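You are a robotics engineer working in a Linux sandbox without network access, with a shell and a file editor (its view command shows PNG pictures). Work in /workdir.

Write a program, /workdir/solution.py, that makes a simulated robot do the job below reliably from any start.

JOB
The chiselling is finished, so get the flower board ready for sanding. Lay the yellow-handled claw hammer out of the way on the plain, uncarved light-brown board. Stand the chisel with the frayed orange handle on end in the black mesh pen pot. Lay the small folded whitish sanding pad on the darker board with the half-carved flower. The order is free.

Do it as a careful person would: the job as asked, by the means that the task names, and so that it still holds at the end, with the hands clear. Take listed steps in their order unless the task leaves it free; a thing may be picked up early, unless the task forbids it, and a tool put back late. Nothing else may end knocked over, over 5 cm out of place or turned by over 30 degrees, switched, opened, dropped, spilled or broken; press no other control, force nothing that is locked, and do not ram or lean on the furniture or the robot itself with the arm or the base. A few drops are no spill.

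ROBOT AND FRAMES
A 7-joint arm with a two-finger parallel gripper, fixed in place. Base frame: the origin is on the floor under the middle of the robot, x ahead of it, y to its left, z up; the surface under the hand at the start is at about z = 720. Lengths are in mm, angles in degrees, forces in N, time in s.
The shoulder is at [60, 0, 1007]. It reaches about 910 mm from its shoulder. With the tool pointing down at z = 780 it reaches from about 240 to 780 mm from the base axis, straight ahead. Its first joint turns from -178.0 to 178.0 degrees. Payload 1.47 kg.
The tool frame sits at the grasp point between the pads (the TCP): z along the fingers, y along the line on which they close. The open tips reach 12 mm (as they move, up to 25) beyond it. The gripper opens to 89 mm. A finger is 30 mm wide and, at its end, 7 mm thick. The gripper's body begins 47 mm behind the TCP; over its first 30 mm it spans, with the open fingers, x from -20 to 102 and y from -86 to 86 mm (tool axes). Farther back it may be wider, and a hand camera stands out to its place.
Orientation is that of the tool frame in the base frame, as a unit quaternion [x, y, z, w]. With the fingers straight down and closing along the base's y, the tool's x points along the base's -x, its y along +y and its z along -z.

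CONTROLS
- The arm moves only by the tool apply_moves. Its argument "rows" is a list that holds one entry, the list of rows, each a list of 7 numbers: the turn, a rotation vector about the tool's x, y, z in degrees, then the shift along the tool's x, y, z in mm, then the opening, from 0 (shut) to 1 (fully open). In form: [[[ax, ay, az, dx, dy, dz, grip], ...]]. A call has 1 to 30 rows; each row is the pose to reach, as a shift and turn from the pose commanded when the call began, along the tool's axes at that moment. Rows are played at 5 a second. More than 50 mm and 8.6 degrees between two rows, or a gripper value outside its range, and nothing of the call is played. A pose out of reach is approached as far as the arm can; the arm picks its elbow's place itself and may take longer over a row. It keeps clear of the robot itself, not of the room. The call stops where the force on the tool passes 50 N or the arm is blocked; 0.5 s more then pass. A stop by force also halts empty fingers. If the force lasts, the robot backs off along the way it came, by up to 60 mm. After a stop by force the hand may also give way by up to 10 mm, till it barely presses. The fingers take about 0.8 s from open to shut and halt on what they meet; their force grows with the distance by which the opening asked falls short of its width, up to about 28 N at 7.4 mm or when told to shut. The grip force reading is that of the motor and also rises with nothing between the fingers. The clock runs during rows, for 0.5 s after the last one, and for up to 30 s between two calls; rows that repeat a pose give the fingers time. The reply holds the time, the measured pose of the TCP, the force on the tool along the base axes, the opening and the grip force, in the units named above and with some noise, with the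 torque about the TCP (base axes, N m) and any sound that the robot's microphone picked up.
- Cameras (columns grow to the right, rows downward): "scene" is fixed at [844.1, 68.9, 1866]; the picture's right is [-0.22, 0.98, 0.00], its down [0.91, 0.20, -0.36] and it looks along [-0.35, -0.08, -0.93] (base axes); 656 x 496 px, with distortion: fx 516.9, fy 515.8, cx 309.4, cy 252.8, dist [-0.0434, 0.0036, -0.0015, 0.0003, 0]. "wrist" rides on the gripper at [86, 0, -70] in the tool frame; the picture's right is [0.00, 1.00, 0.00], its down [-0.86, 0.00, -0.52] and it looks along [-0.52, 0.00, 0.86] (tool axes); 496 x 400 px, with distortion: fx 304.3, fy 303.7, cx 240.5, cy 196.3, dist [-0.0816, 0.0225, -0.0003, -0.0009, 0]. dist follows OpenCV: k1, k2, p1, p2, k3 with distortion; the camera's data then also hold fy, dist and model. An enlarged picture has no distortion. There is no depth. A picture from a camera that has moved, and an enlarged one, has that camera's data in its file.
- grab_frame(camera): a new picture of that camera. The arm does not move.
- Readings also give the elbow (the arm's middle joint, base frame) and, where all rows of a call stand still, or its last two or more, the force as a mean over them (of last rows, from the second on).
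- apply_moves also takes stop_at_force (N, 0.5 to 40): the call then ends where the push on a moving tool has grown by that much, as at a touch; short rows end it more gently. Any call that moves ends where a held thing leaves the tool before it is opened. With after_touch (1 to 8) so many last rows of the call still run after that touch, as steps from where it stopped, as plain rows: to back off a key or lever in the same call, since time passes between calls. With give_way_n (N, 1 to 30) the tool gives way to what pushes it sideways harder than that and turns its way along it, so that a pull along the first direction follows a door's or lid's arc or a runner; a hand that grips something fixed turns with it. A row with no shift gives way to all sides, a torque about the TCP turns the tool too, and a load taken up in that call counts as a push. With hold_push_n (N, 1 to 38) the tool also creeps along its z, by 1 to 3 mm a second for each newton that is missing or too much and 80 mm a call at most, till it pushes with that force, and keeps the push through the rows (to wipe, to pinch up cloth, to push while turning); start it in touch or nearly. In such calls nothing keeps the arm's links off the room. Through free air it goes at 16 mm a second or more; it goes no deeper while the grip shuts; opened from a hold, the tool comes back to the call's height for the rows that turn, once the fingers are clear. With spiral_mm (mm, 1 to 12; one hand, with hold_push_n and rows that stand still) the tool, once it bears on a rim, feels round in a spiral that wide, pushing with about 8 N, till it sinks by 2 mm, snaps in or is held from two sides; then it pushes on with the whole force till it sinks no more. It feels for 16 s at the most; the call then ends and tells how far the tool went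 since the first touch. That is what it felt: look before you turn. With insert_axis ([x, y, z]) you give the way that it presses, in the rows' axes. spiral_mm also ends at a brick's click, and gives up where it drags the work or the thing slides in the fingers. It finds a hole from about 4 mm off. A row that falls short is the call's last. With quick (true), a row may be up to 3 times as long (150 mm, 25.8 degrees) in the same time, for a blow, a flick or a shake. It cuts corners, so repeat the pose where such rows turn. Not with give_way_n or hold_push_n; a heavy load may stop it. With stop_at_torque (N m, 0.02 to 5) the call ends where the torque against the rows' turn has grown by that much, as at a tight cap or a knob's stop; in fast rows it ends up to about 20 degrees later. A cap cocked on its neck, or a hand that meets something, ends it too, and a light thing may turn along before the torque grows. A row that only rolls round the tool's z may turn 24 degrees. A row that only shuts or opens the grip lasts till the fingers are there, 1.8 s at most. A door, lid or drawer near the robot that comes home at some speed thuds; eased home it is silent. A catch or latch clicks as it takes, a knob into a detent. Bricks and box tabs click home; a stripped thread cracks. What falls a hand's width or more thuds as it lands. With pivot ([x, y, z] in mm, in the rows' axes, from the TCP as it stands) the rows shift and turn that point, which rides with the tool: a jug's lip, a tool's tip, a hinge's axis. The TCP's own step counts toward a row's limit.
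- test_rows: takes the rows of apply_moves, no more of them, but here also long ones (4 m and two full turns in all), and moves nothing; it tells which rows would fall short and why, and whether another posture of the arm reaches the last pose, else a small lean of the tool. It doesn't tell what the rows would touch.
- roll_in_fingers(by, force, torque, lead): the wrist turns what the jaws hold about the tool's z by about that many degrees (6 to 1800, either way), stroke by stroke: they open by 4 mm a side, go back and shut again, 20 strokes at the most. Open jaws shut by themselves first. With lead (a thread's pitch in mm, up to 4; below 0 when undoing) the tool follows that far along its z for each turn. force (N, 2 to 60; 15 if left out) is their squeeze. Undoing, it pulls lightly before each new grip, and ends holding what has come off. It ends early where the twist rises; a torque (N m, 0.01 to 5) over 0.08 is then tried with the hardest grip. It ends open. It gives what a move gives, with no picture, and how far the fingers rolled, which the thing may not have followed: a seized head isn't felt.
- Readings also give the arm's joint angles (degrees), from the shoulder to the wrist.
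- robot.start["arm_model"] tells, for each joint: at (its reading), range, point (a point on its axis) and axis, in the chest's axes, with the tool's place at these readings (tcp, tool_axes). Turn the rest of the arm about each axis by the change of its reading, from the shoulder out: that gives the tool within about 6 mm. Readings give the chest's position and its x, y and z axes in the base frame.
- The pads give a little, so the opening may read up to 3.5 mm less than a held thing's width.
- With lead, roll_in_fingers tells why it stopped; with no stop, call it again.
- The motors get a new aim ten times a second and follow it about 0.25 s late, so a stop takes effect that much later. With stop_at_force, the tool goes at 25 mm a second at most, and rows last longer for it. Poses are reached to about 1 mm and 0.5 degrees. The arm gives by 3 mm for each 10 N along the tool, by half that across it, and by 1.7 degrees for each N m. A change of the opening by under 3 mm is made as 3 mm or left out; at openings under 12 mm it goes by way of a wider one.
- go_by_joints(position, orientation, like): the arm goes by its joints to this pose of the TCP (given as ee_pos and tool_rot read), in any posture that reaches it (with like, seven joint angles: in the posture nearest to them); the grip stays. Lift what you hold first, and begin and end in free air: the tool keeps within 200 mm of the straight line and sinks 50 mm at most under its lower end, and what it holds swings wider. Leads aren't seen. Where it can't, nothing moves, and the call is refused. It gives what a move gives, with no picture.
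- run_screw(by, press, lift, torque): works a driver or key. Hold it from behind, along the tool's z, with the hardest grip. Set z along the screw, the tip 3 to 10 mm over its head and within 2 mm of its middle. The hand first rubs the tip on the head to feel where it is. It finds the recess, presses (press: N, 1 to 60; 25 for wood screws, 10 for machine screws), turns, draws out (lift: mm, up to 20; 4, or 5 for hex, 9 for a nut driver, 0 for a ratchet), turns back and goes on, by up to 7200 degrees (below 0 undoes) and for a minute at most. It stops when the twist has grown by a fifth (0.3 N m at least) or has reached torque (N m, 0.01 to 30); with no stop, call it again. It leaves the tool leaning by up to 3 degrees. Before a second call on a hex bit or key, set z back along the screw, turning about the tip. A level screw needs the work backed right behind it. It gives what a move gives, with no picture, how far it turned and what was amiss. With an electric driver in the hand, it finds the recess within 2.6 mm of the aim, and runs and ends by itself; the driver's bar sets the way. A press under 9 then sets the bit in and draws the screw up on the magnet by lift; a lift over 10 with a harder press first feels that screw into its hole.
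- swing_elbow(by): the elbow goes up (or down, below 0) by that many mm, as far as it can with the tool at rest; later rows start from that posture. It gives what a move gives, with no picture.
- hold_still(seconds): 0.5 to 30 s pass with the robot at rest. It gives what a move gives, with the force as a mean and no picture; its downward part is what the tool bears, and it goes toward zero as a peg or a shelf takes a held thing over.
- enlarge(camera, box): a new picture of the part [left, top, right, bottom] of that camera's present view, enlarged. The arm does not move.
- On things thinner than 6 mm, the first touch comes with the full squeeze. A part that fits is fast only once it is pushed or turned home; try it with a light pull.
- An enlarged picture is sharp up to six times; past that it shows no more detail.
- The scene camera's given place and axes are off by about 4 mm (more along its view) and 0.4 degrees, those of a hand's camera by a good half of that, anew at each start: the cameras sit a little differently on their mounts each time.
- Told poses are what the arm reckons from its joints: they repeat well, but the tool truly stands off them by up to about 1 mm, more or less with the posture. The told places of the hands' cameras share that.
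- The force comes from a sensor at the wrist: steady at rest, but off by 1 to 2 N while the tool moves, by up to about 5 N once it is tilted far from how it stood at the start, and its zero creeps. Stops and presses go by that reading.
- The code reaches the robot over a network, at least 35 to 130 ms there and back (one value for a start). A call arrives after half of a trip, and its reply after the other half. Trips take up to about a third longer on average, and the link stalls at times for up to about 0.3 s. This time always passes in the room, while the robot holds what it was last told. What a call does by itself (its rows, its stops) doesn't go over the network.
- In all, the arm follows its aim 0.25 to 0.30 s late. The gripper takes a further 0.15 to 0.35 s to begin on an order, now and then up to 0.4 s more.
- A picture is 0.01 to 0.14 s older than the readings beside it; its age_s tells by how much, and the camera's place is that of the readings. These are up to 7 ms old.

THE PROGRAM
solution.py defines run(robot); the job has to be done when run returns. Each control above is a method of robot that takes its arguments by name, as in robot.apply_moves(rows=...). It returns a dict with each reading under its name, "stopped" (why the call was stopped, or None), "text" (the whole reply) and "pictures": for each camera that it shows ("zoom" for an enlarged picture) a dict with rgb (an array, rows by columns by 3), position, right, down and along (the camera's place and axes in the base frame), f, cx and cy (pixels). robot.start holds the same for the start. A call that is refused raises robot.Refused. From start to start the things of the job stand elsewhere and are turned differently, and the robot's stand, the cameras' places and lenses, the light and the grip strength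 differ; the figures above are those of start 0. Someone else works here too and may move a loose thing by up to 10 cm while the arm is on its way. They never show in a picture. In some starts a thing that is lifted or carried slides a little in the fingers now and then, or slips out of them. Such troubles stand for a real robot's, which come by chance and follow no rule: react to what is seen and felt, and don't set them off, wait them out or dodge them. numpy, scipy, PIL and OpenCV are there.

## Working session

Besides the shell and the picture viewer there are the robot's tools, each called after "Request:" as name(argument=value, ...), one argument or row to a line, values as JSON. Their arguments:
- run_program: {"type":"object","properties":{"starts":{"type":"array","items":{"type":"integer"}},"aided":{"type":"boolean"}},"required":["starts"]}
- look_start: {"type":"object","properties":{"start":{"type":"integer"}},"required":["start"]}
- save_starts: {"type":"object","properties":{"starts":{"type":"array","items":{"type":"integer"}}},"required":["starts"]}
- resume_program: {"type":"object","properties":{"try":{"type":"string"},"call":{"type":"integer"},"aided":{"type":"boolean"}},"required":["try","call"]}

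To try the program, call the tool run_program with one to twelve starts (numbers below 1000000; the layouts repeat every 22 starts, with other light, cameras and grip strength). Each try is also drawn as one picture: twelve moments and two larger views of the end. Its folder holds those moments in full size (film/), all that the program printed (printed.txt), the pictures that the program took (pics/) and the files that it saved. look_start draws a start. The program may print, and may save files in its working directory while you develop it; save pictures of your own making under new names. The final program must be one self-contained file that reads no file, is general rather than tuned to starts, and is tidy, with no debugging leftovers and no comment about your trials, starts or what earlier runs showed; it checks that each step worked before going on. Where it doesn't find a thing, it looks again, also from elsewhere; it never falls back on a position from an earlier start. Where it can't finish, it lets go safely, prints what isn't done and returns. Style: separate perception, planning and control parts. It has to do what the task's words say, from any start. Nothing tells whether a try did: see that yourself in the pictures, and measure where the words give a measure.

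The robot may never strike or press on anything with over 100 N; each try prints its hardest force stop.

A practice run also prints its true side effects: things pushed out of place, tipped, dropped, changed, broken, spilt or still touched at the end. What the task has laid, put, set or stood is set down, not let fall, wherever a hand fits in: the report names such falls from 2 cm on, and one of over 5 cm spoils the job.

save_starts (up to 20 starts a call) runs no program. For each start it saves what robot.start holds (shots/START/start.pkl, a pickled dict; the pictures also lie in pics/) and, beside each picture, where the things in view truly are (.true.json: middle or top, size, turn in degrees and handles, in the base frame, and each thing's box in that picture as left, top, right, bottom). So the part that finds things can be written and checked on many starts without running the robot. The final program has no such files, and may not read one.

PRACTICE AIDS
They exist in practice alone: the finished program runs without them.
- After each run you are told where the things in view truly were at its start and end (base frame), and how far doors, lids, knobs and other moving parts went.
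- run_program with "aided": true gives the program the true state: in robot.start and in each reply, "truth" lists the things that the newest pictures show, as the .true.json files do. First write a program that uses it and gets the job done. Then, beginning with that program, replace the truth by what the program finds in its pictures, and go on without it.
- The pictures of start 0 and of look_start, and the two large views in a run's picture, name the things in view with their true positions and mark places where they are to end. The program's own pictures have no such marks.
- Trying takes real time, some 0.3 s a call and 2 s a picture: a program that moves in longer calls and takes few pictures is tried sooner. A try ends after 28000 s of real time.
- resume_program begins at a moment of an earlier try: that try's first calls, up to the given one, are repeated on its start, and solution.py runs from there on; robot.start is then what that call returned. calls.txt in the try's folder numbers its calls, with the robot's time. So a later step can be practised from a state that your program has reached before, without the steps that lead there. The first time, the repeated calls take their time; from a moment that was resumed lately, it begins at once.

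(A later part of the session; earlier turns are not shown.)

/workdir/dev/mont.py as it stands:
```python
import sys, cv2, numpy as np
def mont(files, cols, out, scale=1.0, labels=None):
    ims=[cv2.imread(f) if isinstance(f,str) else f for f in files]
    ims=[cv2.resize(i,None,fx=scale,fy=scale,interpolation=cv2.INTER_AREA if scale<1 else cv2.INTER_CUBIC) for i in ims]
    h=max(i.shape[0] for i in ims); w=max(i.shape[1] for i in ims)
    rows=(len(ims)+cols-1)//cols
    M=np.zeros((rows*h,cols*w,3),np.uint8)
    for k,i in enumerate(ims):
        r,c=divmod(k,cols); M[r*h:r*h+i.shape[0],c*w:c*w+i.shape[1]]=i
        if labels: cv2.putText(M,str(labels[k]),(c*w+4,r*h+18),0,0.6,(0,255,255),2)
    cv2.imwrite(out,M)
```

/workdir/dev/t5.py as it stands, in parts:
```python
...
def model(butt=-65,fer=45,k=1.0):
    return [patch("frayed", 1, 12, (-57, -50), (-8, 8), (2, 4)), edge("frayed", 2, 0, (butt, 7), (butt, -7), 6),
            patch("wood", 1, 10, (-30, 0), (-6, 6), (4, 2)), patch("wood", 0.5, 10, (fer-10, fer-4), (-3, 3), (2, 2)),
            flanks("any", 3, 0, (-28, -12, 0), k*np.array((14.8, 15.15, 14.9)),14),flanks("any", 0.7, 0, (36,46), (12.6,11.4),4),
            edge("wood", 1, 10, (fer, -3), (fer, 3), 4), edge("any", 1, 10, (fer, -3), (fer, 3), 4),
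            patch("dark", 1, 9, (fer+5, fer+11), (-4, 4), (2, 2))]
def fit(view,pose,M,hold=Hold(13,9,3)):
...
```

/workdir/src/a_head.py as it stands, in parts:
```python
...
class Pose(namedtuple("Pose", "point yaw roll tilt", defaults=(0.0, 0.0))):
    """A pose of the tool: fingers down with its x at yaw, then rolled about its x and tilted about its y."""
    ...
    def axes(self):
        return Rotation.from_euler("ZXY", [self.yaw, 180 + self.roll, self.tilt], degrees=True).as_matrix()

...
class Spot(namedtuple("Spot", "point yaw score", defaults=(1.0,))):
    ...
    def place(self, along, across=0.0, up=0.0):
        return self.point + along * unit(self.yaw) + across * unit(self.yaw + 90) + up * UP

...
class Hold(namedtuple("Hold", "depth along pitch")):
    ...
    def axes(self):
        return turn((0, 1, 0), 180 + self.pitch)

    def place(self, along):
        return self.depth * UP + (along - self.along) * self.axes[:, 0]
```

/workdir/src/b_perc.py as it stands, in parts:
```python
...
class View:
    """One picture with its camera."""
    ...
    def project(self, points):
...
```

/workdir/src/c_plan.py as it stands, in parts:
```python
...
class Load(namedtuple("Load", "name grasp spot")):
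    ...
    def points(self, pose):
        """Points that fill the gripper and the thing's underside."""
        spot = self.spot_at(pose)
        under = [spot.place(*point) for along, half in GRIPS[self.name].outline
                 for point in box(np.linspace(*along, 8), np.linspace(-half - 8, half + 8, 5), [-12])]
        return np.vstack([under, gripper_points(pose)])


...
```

```bash
cd /workdir; cat dev/t5.py; cat dev/heldset.py; cat dev/evalscene.py; cat dev/lib.py
```

```text
exec(open('dev/lib.py').read())
S=pickle.load(open('dev/held.pkl','rb'))
def model(butt=-65,fer=45,k=1.0):
    return [patch("frayed", 1, 12, (-57, -50), (-8, 8), (2, 4)), edge("frayed", 2, 0, (butt, 7), (butt, -7), 6),
            patch("wood", 1, 10, (-30, 0), (-6, 6), (4, 2)), patch("wood", 0.5, 10, (fer-10, fer-4), (-3, 3), (2, 2)),
            flanks("any", 3, 0, (-28, -12, 0), k*np.array((14.8, 15.15, 14.9)),14),flanks("any", 0.7, 0, (36,46), (12.6,11.4),4),
            edge("wood", 1, 10, (fer, -3), (fer, 3), 4), edge("any", 1, 10, (fer, -3), (fer, 3), 4),
            patch("dark", 1, 9, (fer+5, fer+11), (-4, 4), (2, 2))]
def fit(view,pose,M,hold=Hold(13,9,3)):
    axes=pose.axes
    def score(rows,gaps):
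        turns=Rotation.from_euler('y',180+rows[:,2:3],degrees=True).as_matrix()
        origins=rows[:,:1]*UP+rows[:,3:]*(0,1,0)-rows[:,1:2]*turns[:,:,0]
        return view.match(M,pose.point+origins@axes.T,axes@turns,gaps)[0]
    rows=(*hold,0)+box(range(-14,11,2),range(-20,17,2),range(-14,25,2),[0]) if 0 else np.array([*hold,0])+np.array(list(product(range(-14,11,2),range(-20,17,2),range(-14,25,2),[0])))
    best=climb(lambda r:score(r,[0.3,0.7,1.5]),rows[np.argmax(score(rows,[1,2.5]))],[1,1,1,0.4],rounds=4)
    return Hold(*best[:3]),score(best[None],[1.5])[0],best[3]
if __name__=='__main__':
  import time
  V=[View(s[1]) for s in S]
  for kw in [dict(),dict(fer=46),dict(butt=-64.5,k=1.005)]:
    E=[];t=time.time()
    for v,(name,pic,pose,c,pitch,ft) in zip(V,S):
        h,s,y=fit(v,Pose(*pose),model(**kw)); e=h.place(43)-c
        if pose[3]<10 and abs(pitch)<13: pitch=3
        if not kw: print(name,'tilt %.0f'%pose[3],'pitch %.1f'%pitch,'| fit',np.array(h),'%.2f %.1f'%(s,y),'err c',e[[0,2]],'pitch %.1f'%(h.pitch-pitch))
        if abs(pitch)<13 and 'start4 98' not in name: E.append([e[0],e[2],h.pitch-pitch])
    print(kw,np.mean(E,0),np.std(E,0),(time.time()-t)/len(S))
exec(open('dev/lib.py').read())
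import os
def start_of(run):
    f=f'runs/{run}/start.pkl'
    return pickle.load(open(f,'rb')) if os.path.exists(f) else run_start(run)
ERR={}
def prep(f,run):
    st=start_of(run); pic=load(f); p,A=tool_of(pic,st)
    if run not in ERR: ERR[run]=wrist_camera_error(View(st['pictures']['wrist']),Pose.of(st['ee_pos'],Rotation.from_quat(st['tool_rot']).as_matrix()),st['width'])
    pic['position']=np.array(pic['position'])-A@ERR[run]
    return pic,Pose.of(p,A)
S=[]
for run in sorted(os.listdir('runs')):
    if run<'018': continue
    if os.path.exists(f'runs/{run}/truth.json'):
        for f,t,n in pics(run):
            if 'wrist' not in f or 'flat' not in t: continue
            pic,pose=prep(f,run); c=pose.axes.T@(np.array(t['flat']['centre'])-pose.point)
            if abs(c[1])<3 and -60<c[0]<-10 and -5<c[2]<32: S.append((f'{run} {n}',pic,pose,c,t['flat']['tilt']-pose.tilt,t['flat']['foot_top_z']))
    elif run[:3] in('021','022'):
        fs=sorted(glob.glob(f'runs/{run}/pics/*wrist.png')); L=[l for l in open(f'runs/{run}/printed.txt') if 'chisel-pot' in l]
        for f,l in zip(fs,L):
            if l.split()[0]!='held': continue
            num=lambda s:[float(x) for x in re.findall(r'-?[\d.]+',s)]
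            a=num(l.split('out)')[1]); b=num(l.split('tcp-pot')[1]); pic,pose=prep(f,run)
            d=(a[0]-b[0])*unit(pose.yaw)+(a[2]-b[2])*UP
            S.append((f'{run} {f[-13:-10]}',pic,pose,pose.axes.T@d,a[4]-pose.tilt,a[5:7]))
pickle.dump([(a,b,tuple(c),d,e,f) for a,b,c,d,e,f in S],open('dev/held.pkl','wb')); print(len(S))
import sys,json,pickle,time,numpy as np
src=''.join(open(f'src/{f}.py').read() for f in ['a_head','b_perc','c_plan']); exec(src)
def truth_spots(things):
    o={}
    for t in things:
        n=t['name']
        if n.startswith('claw'): y=t['yaw']-90; o['hammer']=(np.array(t['centre'])-28*unit(y)-6*unit(y+90),y)
        if n.startswith('flat c'): o['chisel']=(np.array(t['centre'])-44*unit(t['yaw']),t['yaw'])
        if n.startswith('pen pot'): o['pot']=(np.array(t['centre']),0)
        if n.startswith('practice'): o['plain board']=(np.array(t['centre']),t['yaw'])
        if n.startswith('half'): o['flower board']=(np.array(t['centre']),t['yaw'])
        if n.startswith('folded'):
            C=np.array(t['corners']); a=C[0]+C[3]-C[1]-C[2]; o['pad']=(C.mean(0),np.degrees(np.arctan2(a[1],a[0])))
    return o
def solids(arm,st):
    tcp,M,P,_=arm.forward(st['joint angles'])
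    ball=np.array([v for v in product((-1,0,1),repeat=3) if any(v)],float); ball/=np.linalg.norm(ball,axis=1)[:,None]
    ch=[P[0]-[0,0,280],P[0],P[3],P[4],P[6],tcp-70*M[:,2]]
    S=[np.vstack([a+80*ball,b+80*ball]) for a,b in zip(ch,ch[1:])]
    S.append(tcp+np.array(list(product((-25,110),(-25,25),(-110,-45))))@M.T)
    S.append(tcp+np.array(list(product((-22,22),(-88,88),(-60,25))))@M.T)
    return S
if __name__=='__main__':
  for n in SHAPES: SHAPES[n]=SHAPES[n]._replace(threshold=0)
  for s in map(int,sys.argv[1:]) if len(sys.argv)>1 else range(40):
    st=pickle.load(open(f'shots/{s}/start.pkl','rb')); T=truth_spots(json.load(open(f'shots/{s}/pics/000_scene.true.json'))['things'])
    v=View(st['pictures']['scene']); v.hide(solids(Arm(st),st)); out=f'{s:2d}'; t0=time.time()
    for n in SHAPES:
        f=find(v,n)
        if f is None or n not in T: out+=f' | {n[:5]} --'; continue
        d=f.point-T[n][0]; e=wrap(f.yaw-T[n][1]); e=(e+90)%180-90 if 'board' in n else e
        out+=f' | {n[:3]} {d[0]:4.0f} {d[1]:4.0f} {e:4.0f} {f.score:.2f}'
    print(out,'%.1fs'%(time.time()-t0),flush=True)
import sys,pickle,json,glob,re,numpy as np,cv2
for f in ('a_head','b_perc','c_plan'): exec(open(f'/workdir/src/{f}.py').read())
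sys.path.insert(0,'/workdir/dev')
from mont import mont
from geo import load, ortho
np.set_printoptions(precision=1,suppress=True,linewidth=200)
def tool_of(pic,start):
    """tool point and axes for a wrist picture, from the start's mount"""
    A0=Rotation.from_quat(start['tool_rot']).as_matrix(); p0=np.array(start['ee_pos']); c=start['pictures']['wrist']
    C0=np.array([c[k] for k in('right','down','along')]).T; C=np.array([pic[k] for k in('right','down','along')]).T
    A=Rotation.from_matrix(C@C0.T@A0).as_matrix(); return np.array(pic['position'])-A@(A0.T@(np.array(c['position'])-p0)),A
def run_start(run):
    s=int(run.split('start')[1]); 
    try: return pickle.load(open(f'/workdir/shots/{s}/start.pkl','rb'))
    except FileNotFoundError: return None
def pics(run):
    """(file, truth) for the pictures of a run, in order"""
    fs=[f for f in sorted(glob.glob(f'/workdir/runs/{run}/pics/*.png')) if not f.split('/')[-1].startswith('000')]
    tr=json.load(open(f'/workdir/runs/{run}/truth.json'))
    return list(zip(fs,[{t['name'][:4]:t for t in x[1]} for x in tr],[x[0] for x in tr]))
def truth_spots(things):
    o={}
    for t in things:
        n=t['name']
        if n.startswith('claw'): y=t['yaw']-90; o['hammer']=(np.array(t['centre'])-28*unit(y)-6*unit(y+90),y)
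        if n.startswith('flat c'): o['chisel']=(np.array(t['centre'])-44*unit(t['yaw']),t['yaw'])
        if n.startswith('pen pot'): o['pot']=(np.array(t['centre']),0)
        if n.startswith('practice'): o['plain board']=(np.array(t['centre']),t['yaw'])
        if n.startswith('half'): o['flower board']=(np.array(t['centre']),t['yaw'])
        if n.startswith('folded'):
            C=np.array(t['corners']); a=C[0]+C[3]-C[1]-C[2]; o['pad']=(C.mean(0),np.degrees(np.arctan2(a[1],a[0])))
    return o
```

```bash
cd /workdir; cat src/c_plan.py src/d_ctrl.py
```

```text
# ------------------------------------------------------------------ planning

GRIPPER = (((-25, 110), (-25, 25), (-110, -45)), ((-22, 22), (-80, 80), (-90, -30)), ((-18, 18), (-40, 40), (-30, 25)))


class Arm:
    """The arm's kinematics."""

    def __init__(self, start):
        model = start["arm_model"]
        chest, origin = np.array(start["chest axes"]).T, np.array(start["chest position"])
        self.zero, self.limits = np.array(model["at"]), np.array(model["range"])
        self.pivots = np.array(model["point"]) @ chest.T + origin
        hinges = np.array(model["axis"]) @ chest.T
        self.hinges = hinges / np.linalg.norm(hinges, axis=1, keepdims=True)
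        self.tcp = chest @ model["tcp"] + origin
        self.tool = Rotation.from_matrix(chest @ np.array(model["tool_axes"]).T).as_matrix()

    def forward(self, joints):
        """The TCP, the tool's axes, and each joint's pivot and hinge."""
        turns = Rotation.from_rotvec(self.hinges * (np.array(joints) - self.zero)[:, None], degrees=True).as_matrix()
        rotation, shift, pivots, hinges = np.eye(3), np.zeros(3), [], []
        for pivot, hinge, step in zip(self.pivots, self.hinges, turns):
            pivots.append(rotation @ pivot + shift)
            hinges.append(rotation @ hinge)
            shift, rotation = shift + rotation @ (pivot - step @ pivot), rotation @ step
        return rotation @ self.tcp + shift, rotation @ self.tool, np.array(pivots), np.array(hinges)

    def solve(self, pose, joints=None):
        """Joint angles for a pose, found from the given ones or from an upright elbow; None if out of reach."""
        bearing = azimuth(pose.point)
        joints = np.array([bearing, 35, 0, 80, 0, 50, wrap(bearing - pose.yaw)] if joints is None else joints, float)
        goal = pose.axes
        for _ in range(40):
            tcp, axes, pivots, hinges = self.forward(joints)
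            error = np.r_[(pose.point - tcp) / 300, Rotation.from_matrix(goal @ axes.T).as_rotvec()]
            if np.linalg.norm(error) < 0.003:
                return joints
            jacobian = np.hstack([np.cross(hinges, tcp - pivots) / 300, hinges]).T
            step = jacobian.T @ np.linalg.solve(jacobian @ jacobian.T + 0.002 * np.eye(6), error)
            step = np.degrees(step) * min(1, 0.4 / np.abs(step).max())
            joints = np.clip(joints + step, self.limits[:, 0] + 5, self.limits[:, 1] - 5)
        return None

    def reaches(self, poses):
        """Whether the arm can take these poses one after the other, with some reach to spare."""
        joints = None
        for pose in poses:
            joints = self.solve(pose.moved(8 * unit(azimuth(pose.point))), joints)
            if joints is None:
                return False
        return True

    def solids(self, joints):
        """Convex solids that cover the arm and the gripper."""
        tcp, axes, pivots, _ = self.forward(joints)
        ball = np.array([v / np.linalg.norm(v) for v in np.array(list(product((-1, 0, 1), repeat=3))) if v.any()])
        chain = [at_height(pivots[0], TABLE), *pivots[[0, 3, 4, 6]], tcp - 110 * axes[:, 2]]
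        links = [np.vstack([a + size * ball, b + size * ball])
                 for a, b, size in zip(chain, chain[1:], (75, 85, 85, 75, 55))]
        return links + [tcp + box(*sides) @ axes.T for sides in GRIPPER]


Grip = namedtuple("Grip", "alongs width height clearance turns tilts outline")
Column = namedtuple("Column", "point radius top")

# Where along a thing it may be taken, its width and the height of its axis there, how near the fingertips come to
# what it lies on, the tool's turns and tilts that suit it, and its outline as boxes (along, half width).
GRIPS = {
    "hammer": Grip((-59,), 28, 13, 3.0, (0, 180), (-10, 25), (((-127, -77), 70), ((-77, 183), 18))),
    "chisel": Grip((9, 0, 18), 30, 15, 2.5, (180,), (-10, 10), (((CHISEL_BUTT, CHISEL_TIP), 19),)),
    "pad": Grip((0, 10, -10), 29, 4, 4.0, (0, 180), (-5, 10), (((-70, 70), 17),)),
}
HOVER, NEAR, CARRY = 120.0, 45.0, 50.0                          # heights over a grasp
TRAVEL_Z = 1060.0
PARKS = [Pose(polar(400, angle, TRAVEL_Z), angle) for angle in (-75, -110)]
LOOKOUTS = [Pose(polar(480, angle, TRAVEL_Z), angle, 0, tilt) for tilt in (40, 5) for angle in (-40, 0, 40, 80)]


def finger_solids(pose, opening):
    """Convex solids that cover the two fingers."""
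    half = opening / 2
    parts = [((-17, 17), (half - 1, half + 11), (-15, fingertip_reach(opening) + 2)),
             ((-17, 17), (half - 1, half + 17), (-15, 8)), ((-17, 17), (half - 1, half + 45), (-47, -14))]
    return [pose.point + (box(*part) * (1, side, 1)) @ pose.axes.T for part in parts for side in (1, -1)]


def chisel_solids(pose, hold):
    """Convex solids that cover the held chisel."""
    parts = [((CHISEL_BUTT - 3, -30), (-23, 23), (-23, 23)), ((-30, 66), (-17, 17), (-17, 17)),
             ((66, CHISEL_TIP), (-8, 8), (-8, 8))]
    return [pose.point + (hold.place(0) + box(*part) @ hold.axes.T) @ pose.axes.T for part in parts]


def outline(name, spot):
    """Convex solids that cover a thing."""
    return [np.array([spot.place(*corner) for corner in box(along, (-half, half), (0, 30))])
            for along, half in GRIPS[name].outline]


def pot_column(pot, filled):
    """The room taken by the pot, with or without the chisel leaning in it."""
    return Column(pot.point, 90, 940) if filled else Column(pot.point, POT_RADIUS + 8, POT_RIM + 8)


def touches(points, column):
    """Whether any of some points is within a column."""
    return bool(np.any((flat_distance(points.T, column.point) < column.radius) & (points[:, 2] < column.top)))


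def gripper_points(pose):
    """Points that fill the gripper."""
    points = np.vstack([box(*[np.linspace(*side, 5) for side in sides]) for sides in GRIPPER])
    return pose.point + points @ pose.axes.T


def path(start, goal, shares):
    """Poses between two poses, on an arc round the shoulder and turning the short way for the wrist."""
    ends = [np.array([radius(pose.point), azimuth(pose.point), pose.point[2],
                      wrap(pose.yaw - azimuth(pose.point)), pose.roll, pose.tilt]) for pose in (start, goal)]
    steps = [ends[0] + (ends[1] - ends[0]) * share for share in shares]
    return [Pose(polar(*step[:3]), step[1] + step[3], *step[4:]) for step in steps]


def with_tips_at(pose, openings, z):
    """A pose moved along the fingers until the lowest fingertip comes down to z at any of these openings."""
    corners = np.vstack([box((-15, 15), (-width / 2 - 7, width / 2 + 7), [fingertip_reach(width)])
                         for width in openings])
    return pose.backed((pose.point[2] + (corners @ pose.axes[2]).min() - z) / pose.axes[2, 2])


def grasps(spot, grip, along, gaps):
    """Poses for grasping a thing with the given gaps to its left and right, the most upright first."""
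    middle = spot.place(along, (gaps[0] - gaps[1]) / 2, grip.height)
    bearing = azimuth(middle)
    options = []
    for spin, skew, roll, tilt in product(grip.turns, (0, -15, 15), range(-30, 31, 5),
                                          range(grip.tilts[0], grip.tilts[1] + 1, 5)):
        pose = Pose(middle, spot.yaw + spin + skew, roll, tilt)
        twist = abs(wrap(pose.yaw - bearing))
        if twist < 168 and (twist > 150 or not skew):
            options.append((np.hypot(roll, 0.7 * tilt) + abs(skew) + twist / 100, pose))
    for _, pose in sorted(options, key=lambda option: option[0]):
        if radius(middle) < 650 or pose.axes[:, 2] @ unit(bearing) > -0.01:
            clearance = max(2.0, grip.clearance - abs(pose.roll) / 4)
            yield with_tips_at(pose, (grip.width, grip.width + sum(gaps)), spot.point[2] + clearance)


def above(pose, height):
    """A pose for looking at a grasp from above; near the end of the arm's reach it is drawn in a little."""
    inward = np.clip(radius(pose.point) - 660, 0, 25) * height / HOVER
    return pose.backed(height).moved(-inward * unit(azimuth(pose.point)))


class Load(namedtuple("Load", "name grasp spot")):
    """A thing in the hand, with the pose in which it was grasped and the spot where it lay."""

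    def spot_at(self, pose):
        spin = pose.yaw - self.grasp.yaw
        return Spot(pose.point + turn(UP, spin) @ (self.spot.point - self.grasp.point), self.spot.yaw + spin)

    def pose_for(self, spot):
        spin = wrap(spot.yaw - self.spot.yaw)
        point = spot.point + turn(UP, spin) @ (self.grasp.point - self.spot.point)
        return self.grasp._replace(point=point, yaw=self.grasp.yaw + spin)

    def points(self, pose):
        """Points that fill the gripper and the thing's underside."""
        spot = self.spot_at(pose)
        under = [spot.place(*point) for along, half in GRIPS[self.name].outline
                 for point in box(np.linspace(*along, 8), np.linspace(-half - 8, half + 8, 5), [-12])]
        return np.vstack([under, gripper_points(pose)])


def laying_poses(load, board):
    """Poses that lay a held thing along a board, the best first."""
    shifts = {"hammer": (-12, -25, -38), "pad": (0, -40, 40)}[load.name]
    yaws = sorted((board.yaw, board.yaw + 180), key=lambda yaw: abs(wrap(yaw - load.spot.yaw)))
    poses = [load.pose_for(Spot(at_height(board.point + shift * unit(yaw), BOARD_TOP), yaw))
             for yaw in yaws for shift in shifts]
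    return [pose for pose in poses if abs(wrap(pose.yaw - azimuth(pose.point))) < 160]


def route(load, start, goal, column):
    """Poses that carry a thing from one pose to another: low, or over the column if that is in the way."""
    poses = [start, goal]
    for z in np.arange(start.point[2], TRAVEL_Z, 15):
        poses = [pose._replace(point=at_height(pose.point, max(z, pose.point[2]))) for pose in (start, goal)]
        if not any(touches(load.points(pose), column) for pose in path(*poses, np.linspace(0, 1, 25))):
            break
    return poses if poses[0].point[2] > start.point[2] else poses[1:]


def rests_on(name, spot, board_name, board):
    """Whether a thing's weight is well within a board, and the thing with it."""
    offsets = np.array([board.local(spot.place(along)) for along in (GRIPS[name].alongs[0] - 10, 30)])
    return bool(np.all(np.abs(offsets) < np.array(BOARD_SIZES[board_name]) / 2 - 20))


Insertion = namedtuple("Insertion", "level look near over down")
LEAN = 4.5                                  # of the chisel when it is let go, away from the hand
TIP_OFFSET = 8.0                            # from the pot's middle, as the chisel goes in
TO_RIM, NUDGE = 11.5, 7.5                   # its way from there to the rim, and on for sure contact


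def chisel_hold(load):
    """How the chisel sits in the fingers just after the grasp."""
    middle, tip = (load.grasp.axes.T @ (load.spot.place(*point) - load.grasp.point)
                   for point in ((0, 0, 15), (CHISEL_TIP, 0, 7)))
    pitch = np.arctan2(tip[2] - middle[2], middle[0] - tip[0])
    return Hold(middle[2] + middle[0] * np.tan(pitch), middle[0] / np.cos(pitch), np.degrees(pitch))


def standing_pose(hold, pot, yaw):
    """The pose in which the held chisel stands on the pot's floor, clear of the rim."""
    pose = Pose(pot.point + TIP_OFFSET * unit(yaw) + UP, yaw, 0, 90 - hold.pitch - LEAN)
    return pose.moved(-pose.axes @ hold.place(CHISEL_TIP))


def withdrawal(pose):
    """Poses that take the open hand from the standing chisel: down first, so that the palm cannot hook its butt."""
    low = pose.moved(-24 * UP)
    return low, low.moved(-140 * unit(pose.yaw))


def insertions(hold, pot, start):
    """Ways to turn the chisel tip down and lower it into the pot, the best first.

    Halfway through the turn the pot is in the wrist camera's sight.
    """
    bearing = azimuth(pot.point)
    station = bearing - np.clip(bearing - azimuth(start.point), 38, 50)
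    for twist in (90, 70, 50, 105):
        level = Pose(polar(520, station, TABLE + 85), station + twist - 15)
        look = Pose(at_height(pot.point - 205 * unit(bearing + 90), TABLE + 210), bearing + 47, 0, 50)
        down = standing_pose(hold, pot, bearing + twist)
        over = down.moved((POT_RIM - TABLE + 25) * UP)
        yield Insertion(level, look, over.moved(-75 * unit(down.yaw)), over, down)


# ------------------------------------------------------------------ control

class Trouble(Exception):
    """A step went wrong in a way that starting it afresh may mend."""


class Hand:
    """Moves the arm and the fingers, and keeps the newest readings."""

    def __init__(self, robot, arm):
        self.robot, self.arm = robot, arm
        self.reading = robot.start
        self.opening = 89.0
        self.holding = False

    @property
    def pose(self):
        return Pose.of(self.reading["ee_pos"], Rotation.from_quat(self.reading["tool_rot"]).as_matrix())

    def play(self, rows, guard=None):
        """Play rows; tell whether the guard ended them. Any other stop is trouble."""
        options = {"stop_at_force": guard} if guard else {}
        try:
            self.reading = self.robot.apply_moves(rows=[np.array(rows, float).tolist()], **options)
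        except self.robot.Refused as refusal:
            raise Trouble(f"a move was refused: {refusal}") from refusal
        stopped = self.reading["stopped"] or ""
        if self.holding and ("left the tool" in stopped or self.reading["width"] < 15):
            self.holding = False
            raise Trouble("it slipped out of the fingers")
        if stopped and not (guard and "as much as was asked" in stopped):
            raise Trouble(f"the arm was {stopped}")
        return bool(stopped)

    def move(self, goal, speed=200.0, guard=None):
        """Go to a pose, at speed in mm/s; with a guard, stop at that force and tell whether it came."""
        start = self.pose
        poses = path(start, goal, np.linspace(0, 1, 9))
        length = sum(np.linalg.norm(b.point - a.point) for a, b in zip(poses, poses[1:]))
        angle = sum(np.degrees(Rotation.from_matrix(a.axes.T @ b.axes).magnitude()) for a, b in zip(poses, poses[1:]))
        count = int(max(5 * length / speed, angle / 7) * (1 if guard else 1.5)) + 1
        if count > 30:
            return self.move(poses[4], speed, guard) or self.move(goal, speed, guard)
        shares = np.arange(1, count + 1) / count
        poses = path(start, goal, shares if guard else shares ** 2 * (3 - 2 * shares))
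        frame = start.axes.T
        return self.play([[*Rotation.from_matrix(frame @ pose.axes).as_rotvec(degrees=True),
                           *frame @ (pose.point - start.point), self.opening / 89] for pose in poses], guard)

    def set_fingers(self, *openings):
        self.opening = openings[-1]
        self.play([[0] * 6 + [opening / 89] for opening in openings])

    def let_go(self, *openings):
        self.holding = False
        self.set_fingers(*openings)

    def wait(self, seconds):
        self.reading = self.robot.hold_still(seconds=seconds)

    def travel(self, goal):
        """Take the empty hand to a pose, passing high over everything."""
        def high(pose):
            return pose._replace(point=polar(min(radius(pose.point), 520), azimuth(pose.point), TRAVEL_Z))

        if self.pose.point[2] < TRAVEL_Z - 30:
            self.move(high(self.pose))
        over = high(goal)
        joints = self.arm.solve(over)
        try:
            self.reading = self.robot.go_by_joints(
                position=over.point.tolist(), orientation=Rotation.from_matrix(over.axes).as_quat().tolist(),
                **({} if joints is None else {"like": joints.tolist()}))
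        except self.robot.Refused:
            self.move(over)
        if np.linalg.norm(self.pose.point - goal.point) > 3:
            self.move(goal)


class Eyes:
    """Takes pictures, with the robot's own parts left out and the cameras' errors corrected as far as known."""

    def __init__(self, robot, arm, hand):
        self.robot, self.arm, self.hand = robot, arm, hand
        self.scene_shift = np.zeros(3)
        self.wrist_error = wrist_camera_error(View(robot.start["pictures"]["wrist"]), hand.pose, robot.start["width"])

    def scene(self, held=()):
        view = View(self.robot.grab_frame(camera="scene")["pictures"]["scene"])
        view.position += self.scene_shift
        view.hide([*self.arm.solids(self.hand.reading["joint angles"]), *held])
        return view

    def wrist(self):
        view = View(self.robot.grab_frame(camera="wrist")["pictures"]["wrist"])
        view.position -= self.hand.pose.axes @ self.wrist_error
        view.hide(finger_solids(self.hand.pose, self.hand.reading["width"]))
        return view
```

```bash
cd /workdir; cat src/e_job.py; cat dev/hook.py dev/build.sh dev/ed.py dev/lg.sh dev/ch.sh; nproc
```

```text
# ------------------------------------------------------------------ the job

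PLACES = {"hammer": "plain board", "chisel": "pot", "pad": "flower board"}      # in the order of the work
ATTEMPTS = 6


class Job:
    """The steps of the job."""

    def __init__(self, robot):
        self.arm = Arm(robot.start)
        self.hand = Hand(robot, self.arm)
        self.eyes = Eyes(robot, self.arm, self.hand)
        self.spots = {}
        self.chisel_stands = False
        self.trail = []

    def survey(self):
        """Look at everything afresh, with the arm out of the way."""
        self.hand.travel(PARKS[0])
        view = self.eyes.scene()
        kept = {"pot": self.spots["pot"]} if self.chisel_stands else {}
        self.spots = kept | {name: spot for name in SHAPES if (spot := find(view, name))}
        if "pot" in self.spots and standing_chisel([view], self.spots["pot"])[2] > 0.6:
            self.chisel_stands = True
        elif "chisel" in self.spots:
            self.chisel_stands = False

    def search(self, names):
        """Look from elsewhere for those of these things that the survey did not show."""
        for index, pose in enumerate(PARKS[1:] + LOOKOUTS):
            missing = [name for name in names if name not in self.spots]
            if missing:
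                self.hand.travel(pose)
                view = self.eyes.wrist() if index else self.eyes.scene()
                self.spots.update({name: spot for name in missing if (spot := find(view, name))})
        for name in names:
            if name not in self.spots:
                raise Trouble(f"the {name} is nowhere to be seen")

    def is_done(self, name):
        place = PLACES[name]
        if name == "chisel":
            return self.chisel_stands
        return {name, place} <= set(self.spots) and rests_on(name, self.spots[name], place, self.spots[place])

    def put_away(self, name):
        self.search([name, PLACES[name], "pot"])
        if name == "chisel":
            self.stand_chisel()
        elif not self.is_done(name):
            self.lay(name, PLACES[name])

    @property
    def column(self):
        return pot_column(self.spots["pot"], self.chisel_stands)

    def look_at(self, name, spot):
        """A thing's spot as the wrist camera sees it now, and that view."""
        view = self.eyes.wrist()
        seen = find(view, name, spot.point, spot.point[2])
        if seen:
            floor = BOARD_TOP if lies_on_board(view, seen, GRIPS[name]) else TABLE
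            seen = seen if floor == seen.point[2] else find(view, name, seen.point, floor)
        if not seen:
            raise Trouble(f"the {name} is no longer where it was")
        return seen, view

    def correct_scene_camera(self, name, seen):
        """Take a small difference between the two cameras as the scene camera's error."""
        shift = at_height(seen.point - self.spots[name].point, 0)
        if seen.point[2] == TABLE and np.linalg.norm(self.eyes.scene_shift + shift) < 28:
            self.eyes.scene_shift += shift
            self.spots = {key: spot._replace(point=spot.point + shift) for key, spot in self.spots.items()}

    def plan_grasp(self, name, spot, view, suits):
        """A grasp that is in reach, clear of the pot and suits what follows, and how wide to open for it."""
        grip = GRIPS[name]
        rooms = {along: finger_room(view, spot, grip, along) if view else np.full(2, 30) for along in grip.alongs}
        for along in sorted(grip.alongs, key=lambda along: -min(rooms[along].min(), 16)):
            gaps = np.clip((rooms[along] - 7) / 2, 2.5, 9)
            for pose in grasps(spot, grip, along, gaps):
                poses = [above(pose, HOVER), pose, pose.moved(CARRY * UP)]
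                if not any(touches(gripper_points(each), self.column) for each in poses) \
                        and self.arm.reaches(poses) and suits(Load(name, pose, spot)):
                    return pose, grip.width + gaps.sum()
        raise Trouble(f"the {name} is out of reach")

    def pick(self, name, suits=lambda load: True):
        """Close in on a thing under the wrist camera, grasp it and lift it a little."""
        hand, spot = self.hand, self.spots[name]
        grasp, hand.opening = self.plan_grasp(name, spot, None, suits)
        hand.travel(above(grasp, HOVER))
        height = HOVER
        for look in range(6):
            seen, view = self.look_at(name, spot)
            if look == 0:
                self.correct_scene_camera(name, seen)
            settled = flat_distance(seen.point, spot.point) < (8 if height == NEAR else 30)
            settled = settled and abs(wrap(seen.yaw - spot.yaw)) < 10
            spot = seen
            grasp, hand.opening = self.plan_grasp(name, spot, view, suits)
            if settled and height == NEAR:
                break
            height = NEAR if settled else HOVER
            hand.move(above(grasp, height))
        else:
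            raise Trouble(f"the {name} does not keep still")
        hand.move(grasp.backed(NEAR - 10), speed=60)
        if hand.move(grasp, speed=15, guard=5) and hand.pose.point[2] > grasp.point[2] + 2:
            raise Trouble(f"a finger met something beside the {name}")
        self.close_on(name, spot)
        self.trail = [hand.pose]
        self.carry(hand.pose.moved(CARRY * UP), speed=50)
        return Load(name, self.trail[0], spot)

    def close_on(self, name, spot):
        """Shut the fingers on a thing, on the soft pad only as far as needed, and check by feel that they have it."""
        hand, width, opening = self.hand, GRIPS[name].width, self.hand.opening
        for squeeze in (3, 4.5, 6, 8) if name == "pad" else (width,):
            hand.set_fingers(width + 4, width - squeeze, width - squeeze)
            if hand.reading["grip_force"] > 3:
                break
        if name == "hammer" and hand.reading["width"] > width + 3:
            hand.set_fingers(opening, opening)
            hand.move(hand.pose.moved(5 * unit(spot.yaw)), speed=20, guard=5)
            hand.set_fingers(0, 0)
        if hand.reading["grip_force"] <= 3 or not -7 < hand.reading["width"] - width < 3.5:
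            raise Trouble(f"the fingers did not close on the {name} as they should")
        hand.holding = True

    def carry(self, *poses, speed=120.0):
        """Move with a thing in the hand, keeping the way for a return."""
        for pose in poses:
            self.hand.move(pose, speed)
            self.trail.append(pose)

    def set_down(self, name, pose):
        """Lower the held thing to a pose, or until it comes to rest, and open the fingers."""
        hand, width = self.hand, GRIPS[name].width
        hand.move(pose.moved(22 * UP), speed=60)
        hand.move(pose, speed=6, guard=5 if name == "pad" else 10)
        hand.let_go(width + 8, width + 22)
        if name == "pad":
            self.shed_pad()

    def shed_pad(self):
        """The pad's edge can catch on a fingertip; free it before the hand rises.

        While the pad keeps to one finger, that finger is wiped down past it, and at last it is left to hang a little.
        """
        hand = self.hand
        pose = hand.pose
        floor = BOARD_TOP if pose.point[2] > BOARD_TOP + 20 else TABLE
        for height in (2, 2, 2, 35, 45, 55):
            hand.move(with_tips_at(pose, [hand.opening], floor + 15), speed=30)
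            seen = find(self.eyes.wrist(), "pad", pose.point, floor)
            aside = seen.local(pose.point)[1] * unit(seen.yaw + 90) if seen else np.zeros(3)
            if seen and np.linalg.norm(aside) < 6:
                return
            hand.move(with_tips_at(pose, [hand.opening], floor + height), speed=12, guard=15)
            hand.wait(0.5 if height < 15 else 10)
            pose = hand.pose.moved(-aside)
            hand.move(pose, speed=20, guard=8)

    def recover(self, name):
        """Put back whatever is still held and draw the hand away."""
        hand = self.hand
        try:
            if hand.holding:
                for pose in self.trail[:0:-1]:
                    hand.move(pose, speed=120)
                self.set_down(name, self.trail[0])
        except Trouble as trouble:
            print(f"{name}: while putting it back, {trouble}")
        hand.let_go(min(max(hand.reading["width"] + 12, hand.opening), 89))
        if hand.pose.point[2] < TRAVEL_Z - 100:
            hand.move(hand.pose.backed(70), speed=60)

    def lay(self, name, board):
        """Lay a thing on a board, following the board if that is moved meanwhile."""
        hand = self.hand

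        def laying_pose(load):
            return next((pose for pose in laying_poses(load, self.spots[board])
                         if not touches(load.points(pose), self.column)
                         and self.arm.reaches([pose.moved(CARRY * UP), pose])), None)

        load = self.pick(name, suits=lambda load: laying_pose(load) is not None)
        lifted = hand.pose
        for _ in range(3):
            view = self.eyes.scene(outline(name, load.spot_at(lifted)))
            for key in (board, "pot"):
                self.spots[key] = find(view, key, self.spots[key].point) or self.spots[key]
            goal = laying_pose(load)
            if goal is None:
                raise Trouble(f"the {board} is out of reach")
            self.carry(*route(load, lifted, goal.moved(33 * UP), self.column))
            if not has_moved(self.eyes.scene(outline(name, load.spot_at(hand.pose))), board, self.spots[board], 22):
                break
            self.carry(*route(load, hand.pose, lifted, self.column))
        else:
            raise Trouble(f"the {board} does not keep still")
        self.set_down(name, goal)
        hand.move(hand.pose.backed(NEAR), speed=50)

    def plan_insertion(self, hold):
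        for way in insertions(hold, self.spots["pot"], self.trail[0]):
            if self.arm.reaches([*way, *withdrawal(way.down)]):
                return way
        raise Trouble("the pot is out of reach")

    def check_hold(self, view, hold):
        hold = held_chisel(view, self.hand.pose, hold)
        if hold is None:
            raise Trouble("the chisel sits badly in the fingers")
        return hold

    def sight_pot(self, hold):
        """With the chisel in the hand, find the pot with the wrist camera; gives the hold as it is now."""
        for _ in range(3):
            expected = self.spots["pot"]
            self.carry(self.plan_insertion(hold).look)
            view = self.eyes.wrist()
            hold = self.check_hold(view, hold)
            view.hide(chisel_solids(self.hand.pose, hold))
            pot = find(view, "pot", expected.point)
            if pot and flat_distance(pot.point, expected.point) < 25:
                self.spots["pot"] = pot
                return hold
            self.spots["pot"] = pot or find(self.eyes.scene(), "pot", expected.point) or expected
        raise Trouble("it is not clear where the pot stands")

    def lower_into_pot(self, hold):
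        """Lower the chisel into the pot, making sure that this is still there; gives the pose for standing it."""
        hand, sighted = self.hand, None
        for _ in range(4):
            hold = self.sight_pot(hold)
            pot, way = self.spots["pot"], self.plan_insertion(hold)
            self.carry(way.near, way.over)
            if not hand.move(way.down.moved(25 * UP), speed=25, guard=4):
                view = self.eyes.wrist()
                if shows_mesh(view, hand.pose) or sighted and flat_distance(sighted.point, pot.point) < 8:
                    return standing_pose(self.check_hold(view, hold), pot, way.down.yaw)
            sighted = pot
            self.carry(way.over, way.near)
        raise Trouble("the chisel does not go into the pot")

    def rest_on_rim(self, down):
        """Stand the tip on the pot's floor and bring the chisel up against the rim.

        It is top-heavy: with any gap left it would swing onto the rim and its tip would skid across the floor.
        """
        hand, ahead = self.hand, unit(down.yaw)
        hand.move(down.moved(14 * UP), speed=15, guard=4)
        if not hand.move(down.moved(-10 * UP), speed=5, guard=2):
            raise Trouble("the chisel did not reach the bottom of the pot")
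        hand.move(hand.pose.moved(2 * UP), speed=10)
        hand.move(hand.pose.moved((TO_RIM + NUDGE) * ahead), speed=10, guard=5)
        hand.move(hand.pose.moved(-6 * UP), speed=5, guard=2)
        self.spots["pot"] = Spot(self.spots["pot"].point + NUDGE * ahead, 0)

    def stand_chisel(self):
        """Stand the chisel in the pot, tip down."""
        hand = self.hand
        load = self.pick("chisel")
        hold = chisel_hold(load)
        self.carry(*route(load, hand.pose, self.plan_insertion(hold).level, self.column))
        self.rest_on_rim(self.lower_into_pot(hold))
        hand.let_go(33, 36, 36)
        hand.set_fingers(44, 52, 62, 75, 89)
        low, away = withdrawal(hand.pose)
        hand.move(low, speed=25, guard=5)
        hand.move(away, speed=60)
        self.chisel_stands = standing_chisel([self.eyes.wrist()], self.spots["pot"])[2] > 0.45


def run(robot):
    job = Job(robot)
    attempts = dict.fromkeys(PLACES, 0)
    try:
        job.survey()
        while pending := [name for name in PLACES if not job.is_done(name) and attempts[name] < ATTEMPTS]:
            name = pending[0]
            attempts[name] += 1
            try:
                job.put_away(name)
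            except Trouble as trouble:
                print(f"{name}: {trouble}")
                job.recover(name)
            job.survey()
    except Trouble as trouble:
        print(f"giving up: {trouble}")
    undone = [f"the {name} is not at the {place}" for name, place in PLACES.items() if not job.is_done(name)]
    print("not done: " + "; ".join(undone) if undone else "done")


# ---- dev hook
_run=run
def run(robot):
    log=open('log.txt','w'); truth=[]
    import json, builtins, pickle
    np.set_printoptions(precision=1,suppress=True,legacy='1.25')
    last={}
    class Spy:
        def __getattr__(s,k):
            a=getattr(robot,k)
            if k in('start','Refused'): return a
            def f(**kw):
                r=a(**kw); s.n=getattr(s,'__dict__').get('n',0)+1
                if 'ee_pos' in r and k!='grab_frame':
                    p=Pose.of(r['ee_pos'],Rotation.from_quat(r['tool_rot']).as_matrix()); last['p']=p
                    print(s.n,k[:5],len(kw['rows'][0]) if 'rows' in kw else '',kw.get('stop_at_force',''),'t',r['time'],r['ee_pos'],'o %.0f %.0f %.0f'%(wrap(p.yaw),p.roll,p.tilt),'F',r['ft_force'],'T',r['torque'],'w',r['width'],r['grip_force'],'q',[round(v) for v in r['joint angles']],(r['stopped'] or '')[:70],[x for x in r if 'reach' in x or 'sound' in x or 'heard' in x] or '',file=log)
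                else:
                    print(s.n,k,kw,file=log)
                    if 'truth' in r:
                        truth.append((s.n,r['truth']))
                        print('      ',' '.join(f"{t['name'][:6]} {t['centre']} {t.get('yaw')} {t.get('tilt')};" for t in r['truth'] if t['name'][:4] in('claw','flat','fold','pen ','prac','half')),file=log)
                return r
            return f
    G=globals()
    def spy(name,show):
        fn=G[name]
        def g(*a,**k):
            r=fn(*a,**k); print('    ',name,show(a,r),file=log); return r
        G[name]=g
    spy('find',lambda a,f:(a[1],f and (f.point.round(1),round(f.yaw,1),round(f.score,2))))
    spy('held_chisel',lambda a,h:(np.array(a[2]),h and np.array(h)))
    spy('standing_chisel',lambda a,r:((r[0]-a[1].point).round(),round(np.degrees(np.arccos(r[1][2]))),round(r[2],2)))
    spy('wrist_camera_error',lambda a,r:r)
    spy('has_moved',lambda a,r:(a[1],r))
    spy('shows_mesh',lambda a,r:r)
    _co=Job.close_on
    def close_on(self,name,spot):
        _co(self,name,spot)
        if name=='chisel': held_chisel(self.eyes.wrist(),self.hand.pose,chisel_hold(Load(name,self.hand.pose,spot)))
    Job.close_on=close_on
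    def print(*a,file=None):
        builtins.print(*a,file=log)
        if file is None: builtins.print(*a)
    G['print']=print
    if 'wrist' not in robot.start.get('pictures',{}) or robot.start['width']<80:
        r=robot.apply_moves(rows=[[[0,0,0,0,0,0,1]]]); r['pictures']=robot.grab_frame(camera='wrist')['pictures']; robot.start={**robot.start,**r}
    st={k:v for k,v in robot.start.items() if k!='pictures'}; st['pictures']={'wrist':{k:v for k,v in robot.start['pictures']['wrist'].items()}}
    pickle.dump(st,open('start.pkl','wb'))
    try: _run(Spy())
    finally: log.close(); json.dump(truth,open('truth.json','w'))
cd /workdir; cat src/a_head.py src/b_perc.py src/c_plan.py src/d_ctrl.py src/e_job.py > solution.py
[ "$1" = dev ] && cat dev/hook.py >> solution.py
python3 -c "import ast;ast.parse(open('/workdir/solution.py').read())"; wc -l solution.py
def sub(f,a,b):
    s=open(f).read(); assert s.count(a)==1,(f,a,s.count(a)); open(f,'w').write(s.replace(a,b))
def between(f,a,b,new):
    s=open(f).read(); i=s.index(a); j=s.index(b,i) if b else len(s); open(f,'w').write(s[:i]+new+s[j:])
A,P,C,D,J,H='src/a_head.py','src/b_perc.py','src/c_plan.py','src/d_ctrl.py','src/e_job.py','dev/hook.py'
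# usage: lg.sh rundir from to
sed -E 's/np.float64//g; s/array//g; s/ +/ /g; s/ q \[[^]]*\]//; s/grab_frame \{.camera.: .(.*).\}/pic \1/' $1/log.txt | awk -v a=$2 -v b=$3 '/^[0-9]+ /{n=$1} n>=a && n<=b' | grep -v "^ claw h\|^ flat c\|^ pen po\|^ folded" | cut -c1-170
# chisel part of logs
for r in "$@"; do echo == $r; grep -B3 -E "held_chisel|shows_mesh|standing_chisel" $r/log.txt | grep -E "held_chisel|shows_mesh|standing_chisel|flat c|^[0-9]+ apply" | sed -E 's/np.float64//g; s/array//g; s/ +/ /g; s/ F \[.*//; s/.*(flat c[^;]*;)[^p]*(pen po[^;]*;).*/   \1 \2/' | cut -c1-120; done
2
```

```bash
cd /workdir; python3 dev/t5.py 2>&1 | cut -c1-170
```

```text
018_start0 34 tilt 50 pitch 6.9 | fit [12.8  9.2  6.8] 0.93 0.2 err c [ 0.2 -1.4] pitch -0.1
018_start0 41 tilt 84 pitch 6.1 | fit [13.5  8.9  6. ] 0.95 0.0 err c [ 0.4 -0.9] pitch -0.1
018_start0 75 tilt 50 pitch 70.2 | fit [17.8  8.   2.4] 0.93 -0.7 err c [-2.1 -0. ] pitch -67.8
018_start0 82 tilt 82 pitch 5.0 | fit [17.5  8.1  2.8] 0.95 0.3 err c [-1.5 -0.5] pitch -2.2
018_start2 33 tilt 50 pitch 2.3 | fit [15.1  7.8  2.4] 0.92 0.1 err c [ 0.5 -1. ] pitch 0.1
018_start2 40 tilt 89 pitch 3.3 | fit [19.2  8.1  2.6] 0.93 0.1 err c [ 0.9 -1.4] pitch -0.7
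021_start0 061 tilt 80 pitch 5.9 | fit [15.6  7.6  3.2] 0.98 -0.5 err c [-0.8 -0.1] pitch -2.7
021_start0 076 tilt 81 pitch 2.7 | fit [14.6  9.5 -0.4] 0.98 -0.4 err c [-0.2  0.7] pitch -3.1
021_start0 091 tilt 80 pitch 2.8 | fit [14.1  9.1  2.5] 0.97 0.0 err c [0.3 0.7] pitch -0.3
021_start0 106 tilt 83 pitch 4.0 | fit [13.4  8.9  2.8] 0.97 0.2 err c [0.  0.6] pitch -1.3
021_start0 121 tilt 83 pitch 3.2 | fit [14.2  9.1  1.8] 0.97 0.2 err c [ 0.8 -0.2] pitch -1.4
021_start0 135 tilt 84 pitch 1.8 | fit [12.9 10.4  2.8] 0.98 0.4 err c [ 0.1 -0. ] pitch 1.0
021_start0 150 tilt 78 pitch 1.9 | fit [13.5  9.   1.6] 0.97 0.2 err c [0.9 0.3] pitch -0.3
022_start0 064 tilt 79 pitch 6.2 | fit [14.8  8.2  4. ] 0.98 -0.4 err c [0.9 0.4] pitch -2.2
022_start0 082 tilt 82 pitch 3.9 | fit [17.1 11.   0.9] 0.98 -0.7 err c [-0.5  0.2] pitch -3.1
022_start0 101 tilt 82 pitch 2.7 | fit [13.9  9.4  2.1] 0.98 0.4 err c [0.8 0.2] pitch -0.6
022_start0 119 tilt 82 pitch 4.7 | fit [18.9  2.6  2.2] 0.97 0.0 err c [ 0.  -0.3] pitch -2.5
022_start0 137 tilt 79 pitch 3.2 | fit [12.6  9.1  2.2] 0.97 0.2 err c [ 0.1 -0. ] pitch -1.0
025_start3 30 tilt -0 pitch 3.0 | fit [12.1  8.1  2. ] 0.92 0.1 err c [-0.2 -1. ] pitch -1.0
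025_start3 34 tilt 50 pitch 8.9 | fit [ 9.5 22.5  1.6] 0.87 0.2 err c [13.2 -8.7] pitch -7.3
025_start3 38 tilt 77 pitch 8.5 | fit [13.  11.   9.2] 0.94 0.2 err c [ 2.7 -1.7] pitch 0.8
025_start4 44 tilt 0 pitch 3.0 | fit [12.6  6.9  1.6] 0.92 0.3 err c [ 0.1 -0.2] pitch -1.4
025_start4 68 tilt -0 pitch 114.1 | fit [ 5.5 15.5 -0.5] 0.93 0.2 err c [-1.   0.4] pitch -114.6
025_start4 83 tilt 0 pitch 119.9 | fit [ 7.1 15.2 -1.6] 0.93 0.1 err c [-1.2  0.6] pitch -121.5
025_start4 87 tilt 50 pitch 58.9 | fit [ 9.6 16.8  1.9] 0.90 0.2 err c [-1.7 -0.2] pitch -57.0
025_start4 94 tilt 50 pitch 57.2 | fit [ 7.9 24.1  1.4] 0.90 0.5 err c [ 5.5 -4.9] pitch -55.8
025_start4 98 tilt 87 pitch 2.3 | fit [ 7.9 24.1  2.1] 0.97 0.4 err c [ 5.5 -5. ] pitch -0.2
025_start5 30 tilt 0 pitch 3.0 | fit [14.6  7.4 -1.2] 0.91 -0.5 err c [-2.3 -0.3] pitch -4.2
025_start5 34 tilt 50 pitch 3.8 | fit [16.5  7.2 -4.8] 0.93 -0.9 err c [-2.9 -0.2] pitch -8.6
025_start5 38 tilt 82 pitch 4.0 | fit [13.9  9.8  2.5] 0.94 0.4 err c [-2.2 -1. ] pitch -1.5
025_start6 30 tilt 0 pitch 3.0 | fit [12.8  9.   1.8] 0.93 0.2 err c [-0.4 -0.8] pitch -1.2
025_start6 35 tilt 50 pitch 3.0 | fit [12.   9.8  2.8] 0.95 -0.2 err c [ 1.4 -1. ] pitch -0.2
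025_start6 39 tilt 82 pitch 2.6 | fit [13.4  9.   0.8] 0.98 0.1 err c [-0.3 -0.4] pitch -1.9
{} [ 0.4 -0.7 -1.7] [2.7 1.7 2.1] 0.11113816319089947
{'fer': 46} [ 0.6 -0.1 -1.4] [2.8 1.8 2.8] 0.11041931672529741
{'butt': -64.5, 'k': 1.005} [ 0.8 -0.9 -2.2] [2.7 1.8 2.2] 0.11285521767356178
```

```bash
cd /workdir; cat > dev/t6.py <<'E'
exec(open('dev/t5.py').read().split("if __name__")[0])
ims=[]
for name,pic,pose,c,pitch,ft in S:
    if name not in ('025_start3 34','025_start4 94','025_start4 98','025_start5 34','025_start4 87','025_start3 38'): continue
    v=View(pic); pose=Pose(*pose); M=model(); h,s,y=fit(v,pose,M)
    im=cv2.resize(pic['rgb'],None,fx=2,fy=2,interpolation=cv2.INTER_CUBIC)
    for p in M:
        P=pose.point+(h.place(0)+(0,y,0)+p.points@h.axes.T)@pose.axes.T
        for q in v.project(P): cv2.circle(im,tuple(int(x) for x in q*2+0.5),2,(0,255,0) if p.normals is not None else (0,0,255),-1)
    im=im[100:800,280:700].copy(); cv2.putText(im,name,(5,20),0,0.6,(255,255,255),2); ims.append(im)
cv2.imwrite('dev/o.png',np.vstack([np.hstack(ims[:3]),np.hstack(ims[3:])])[:,:,::-1])
E
python3 dev/t6.py
```

```text
(no output)
```

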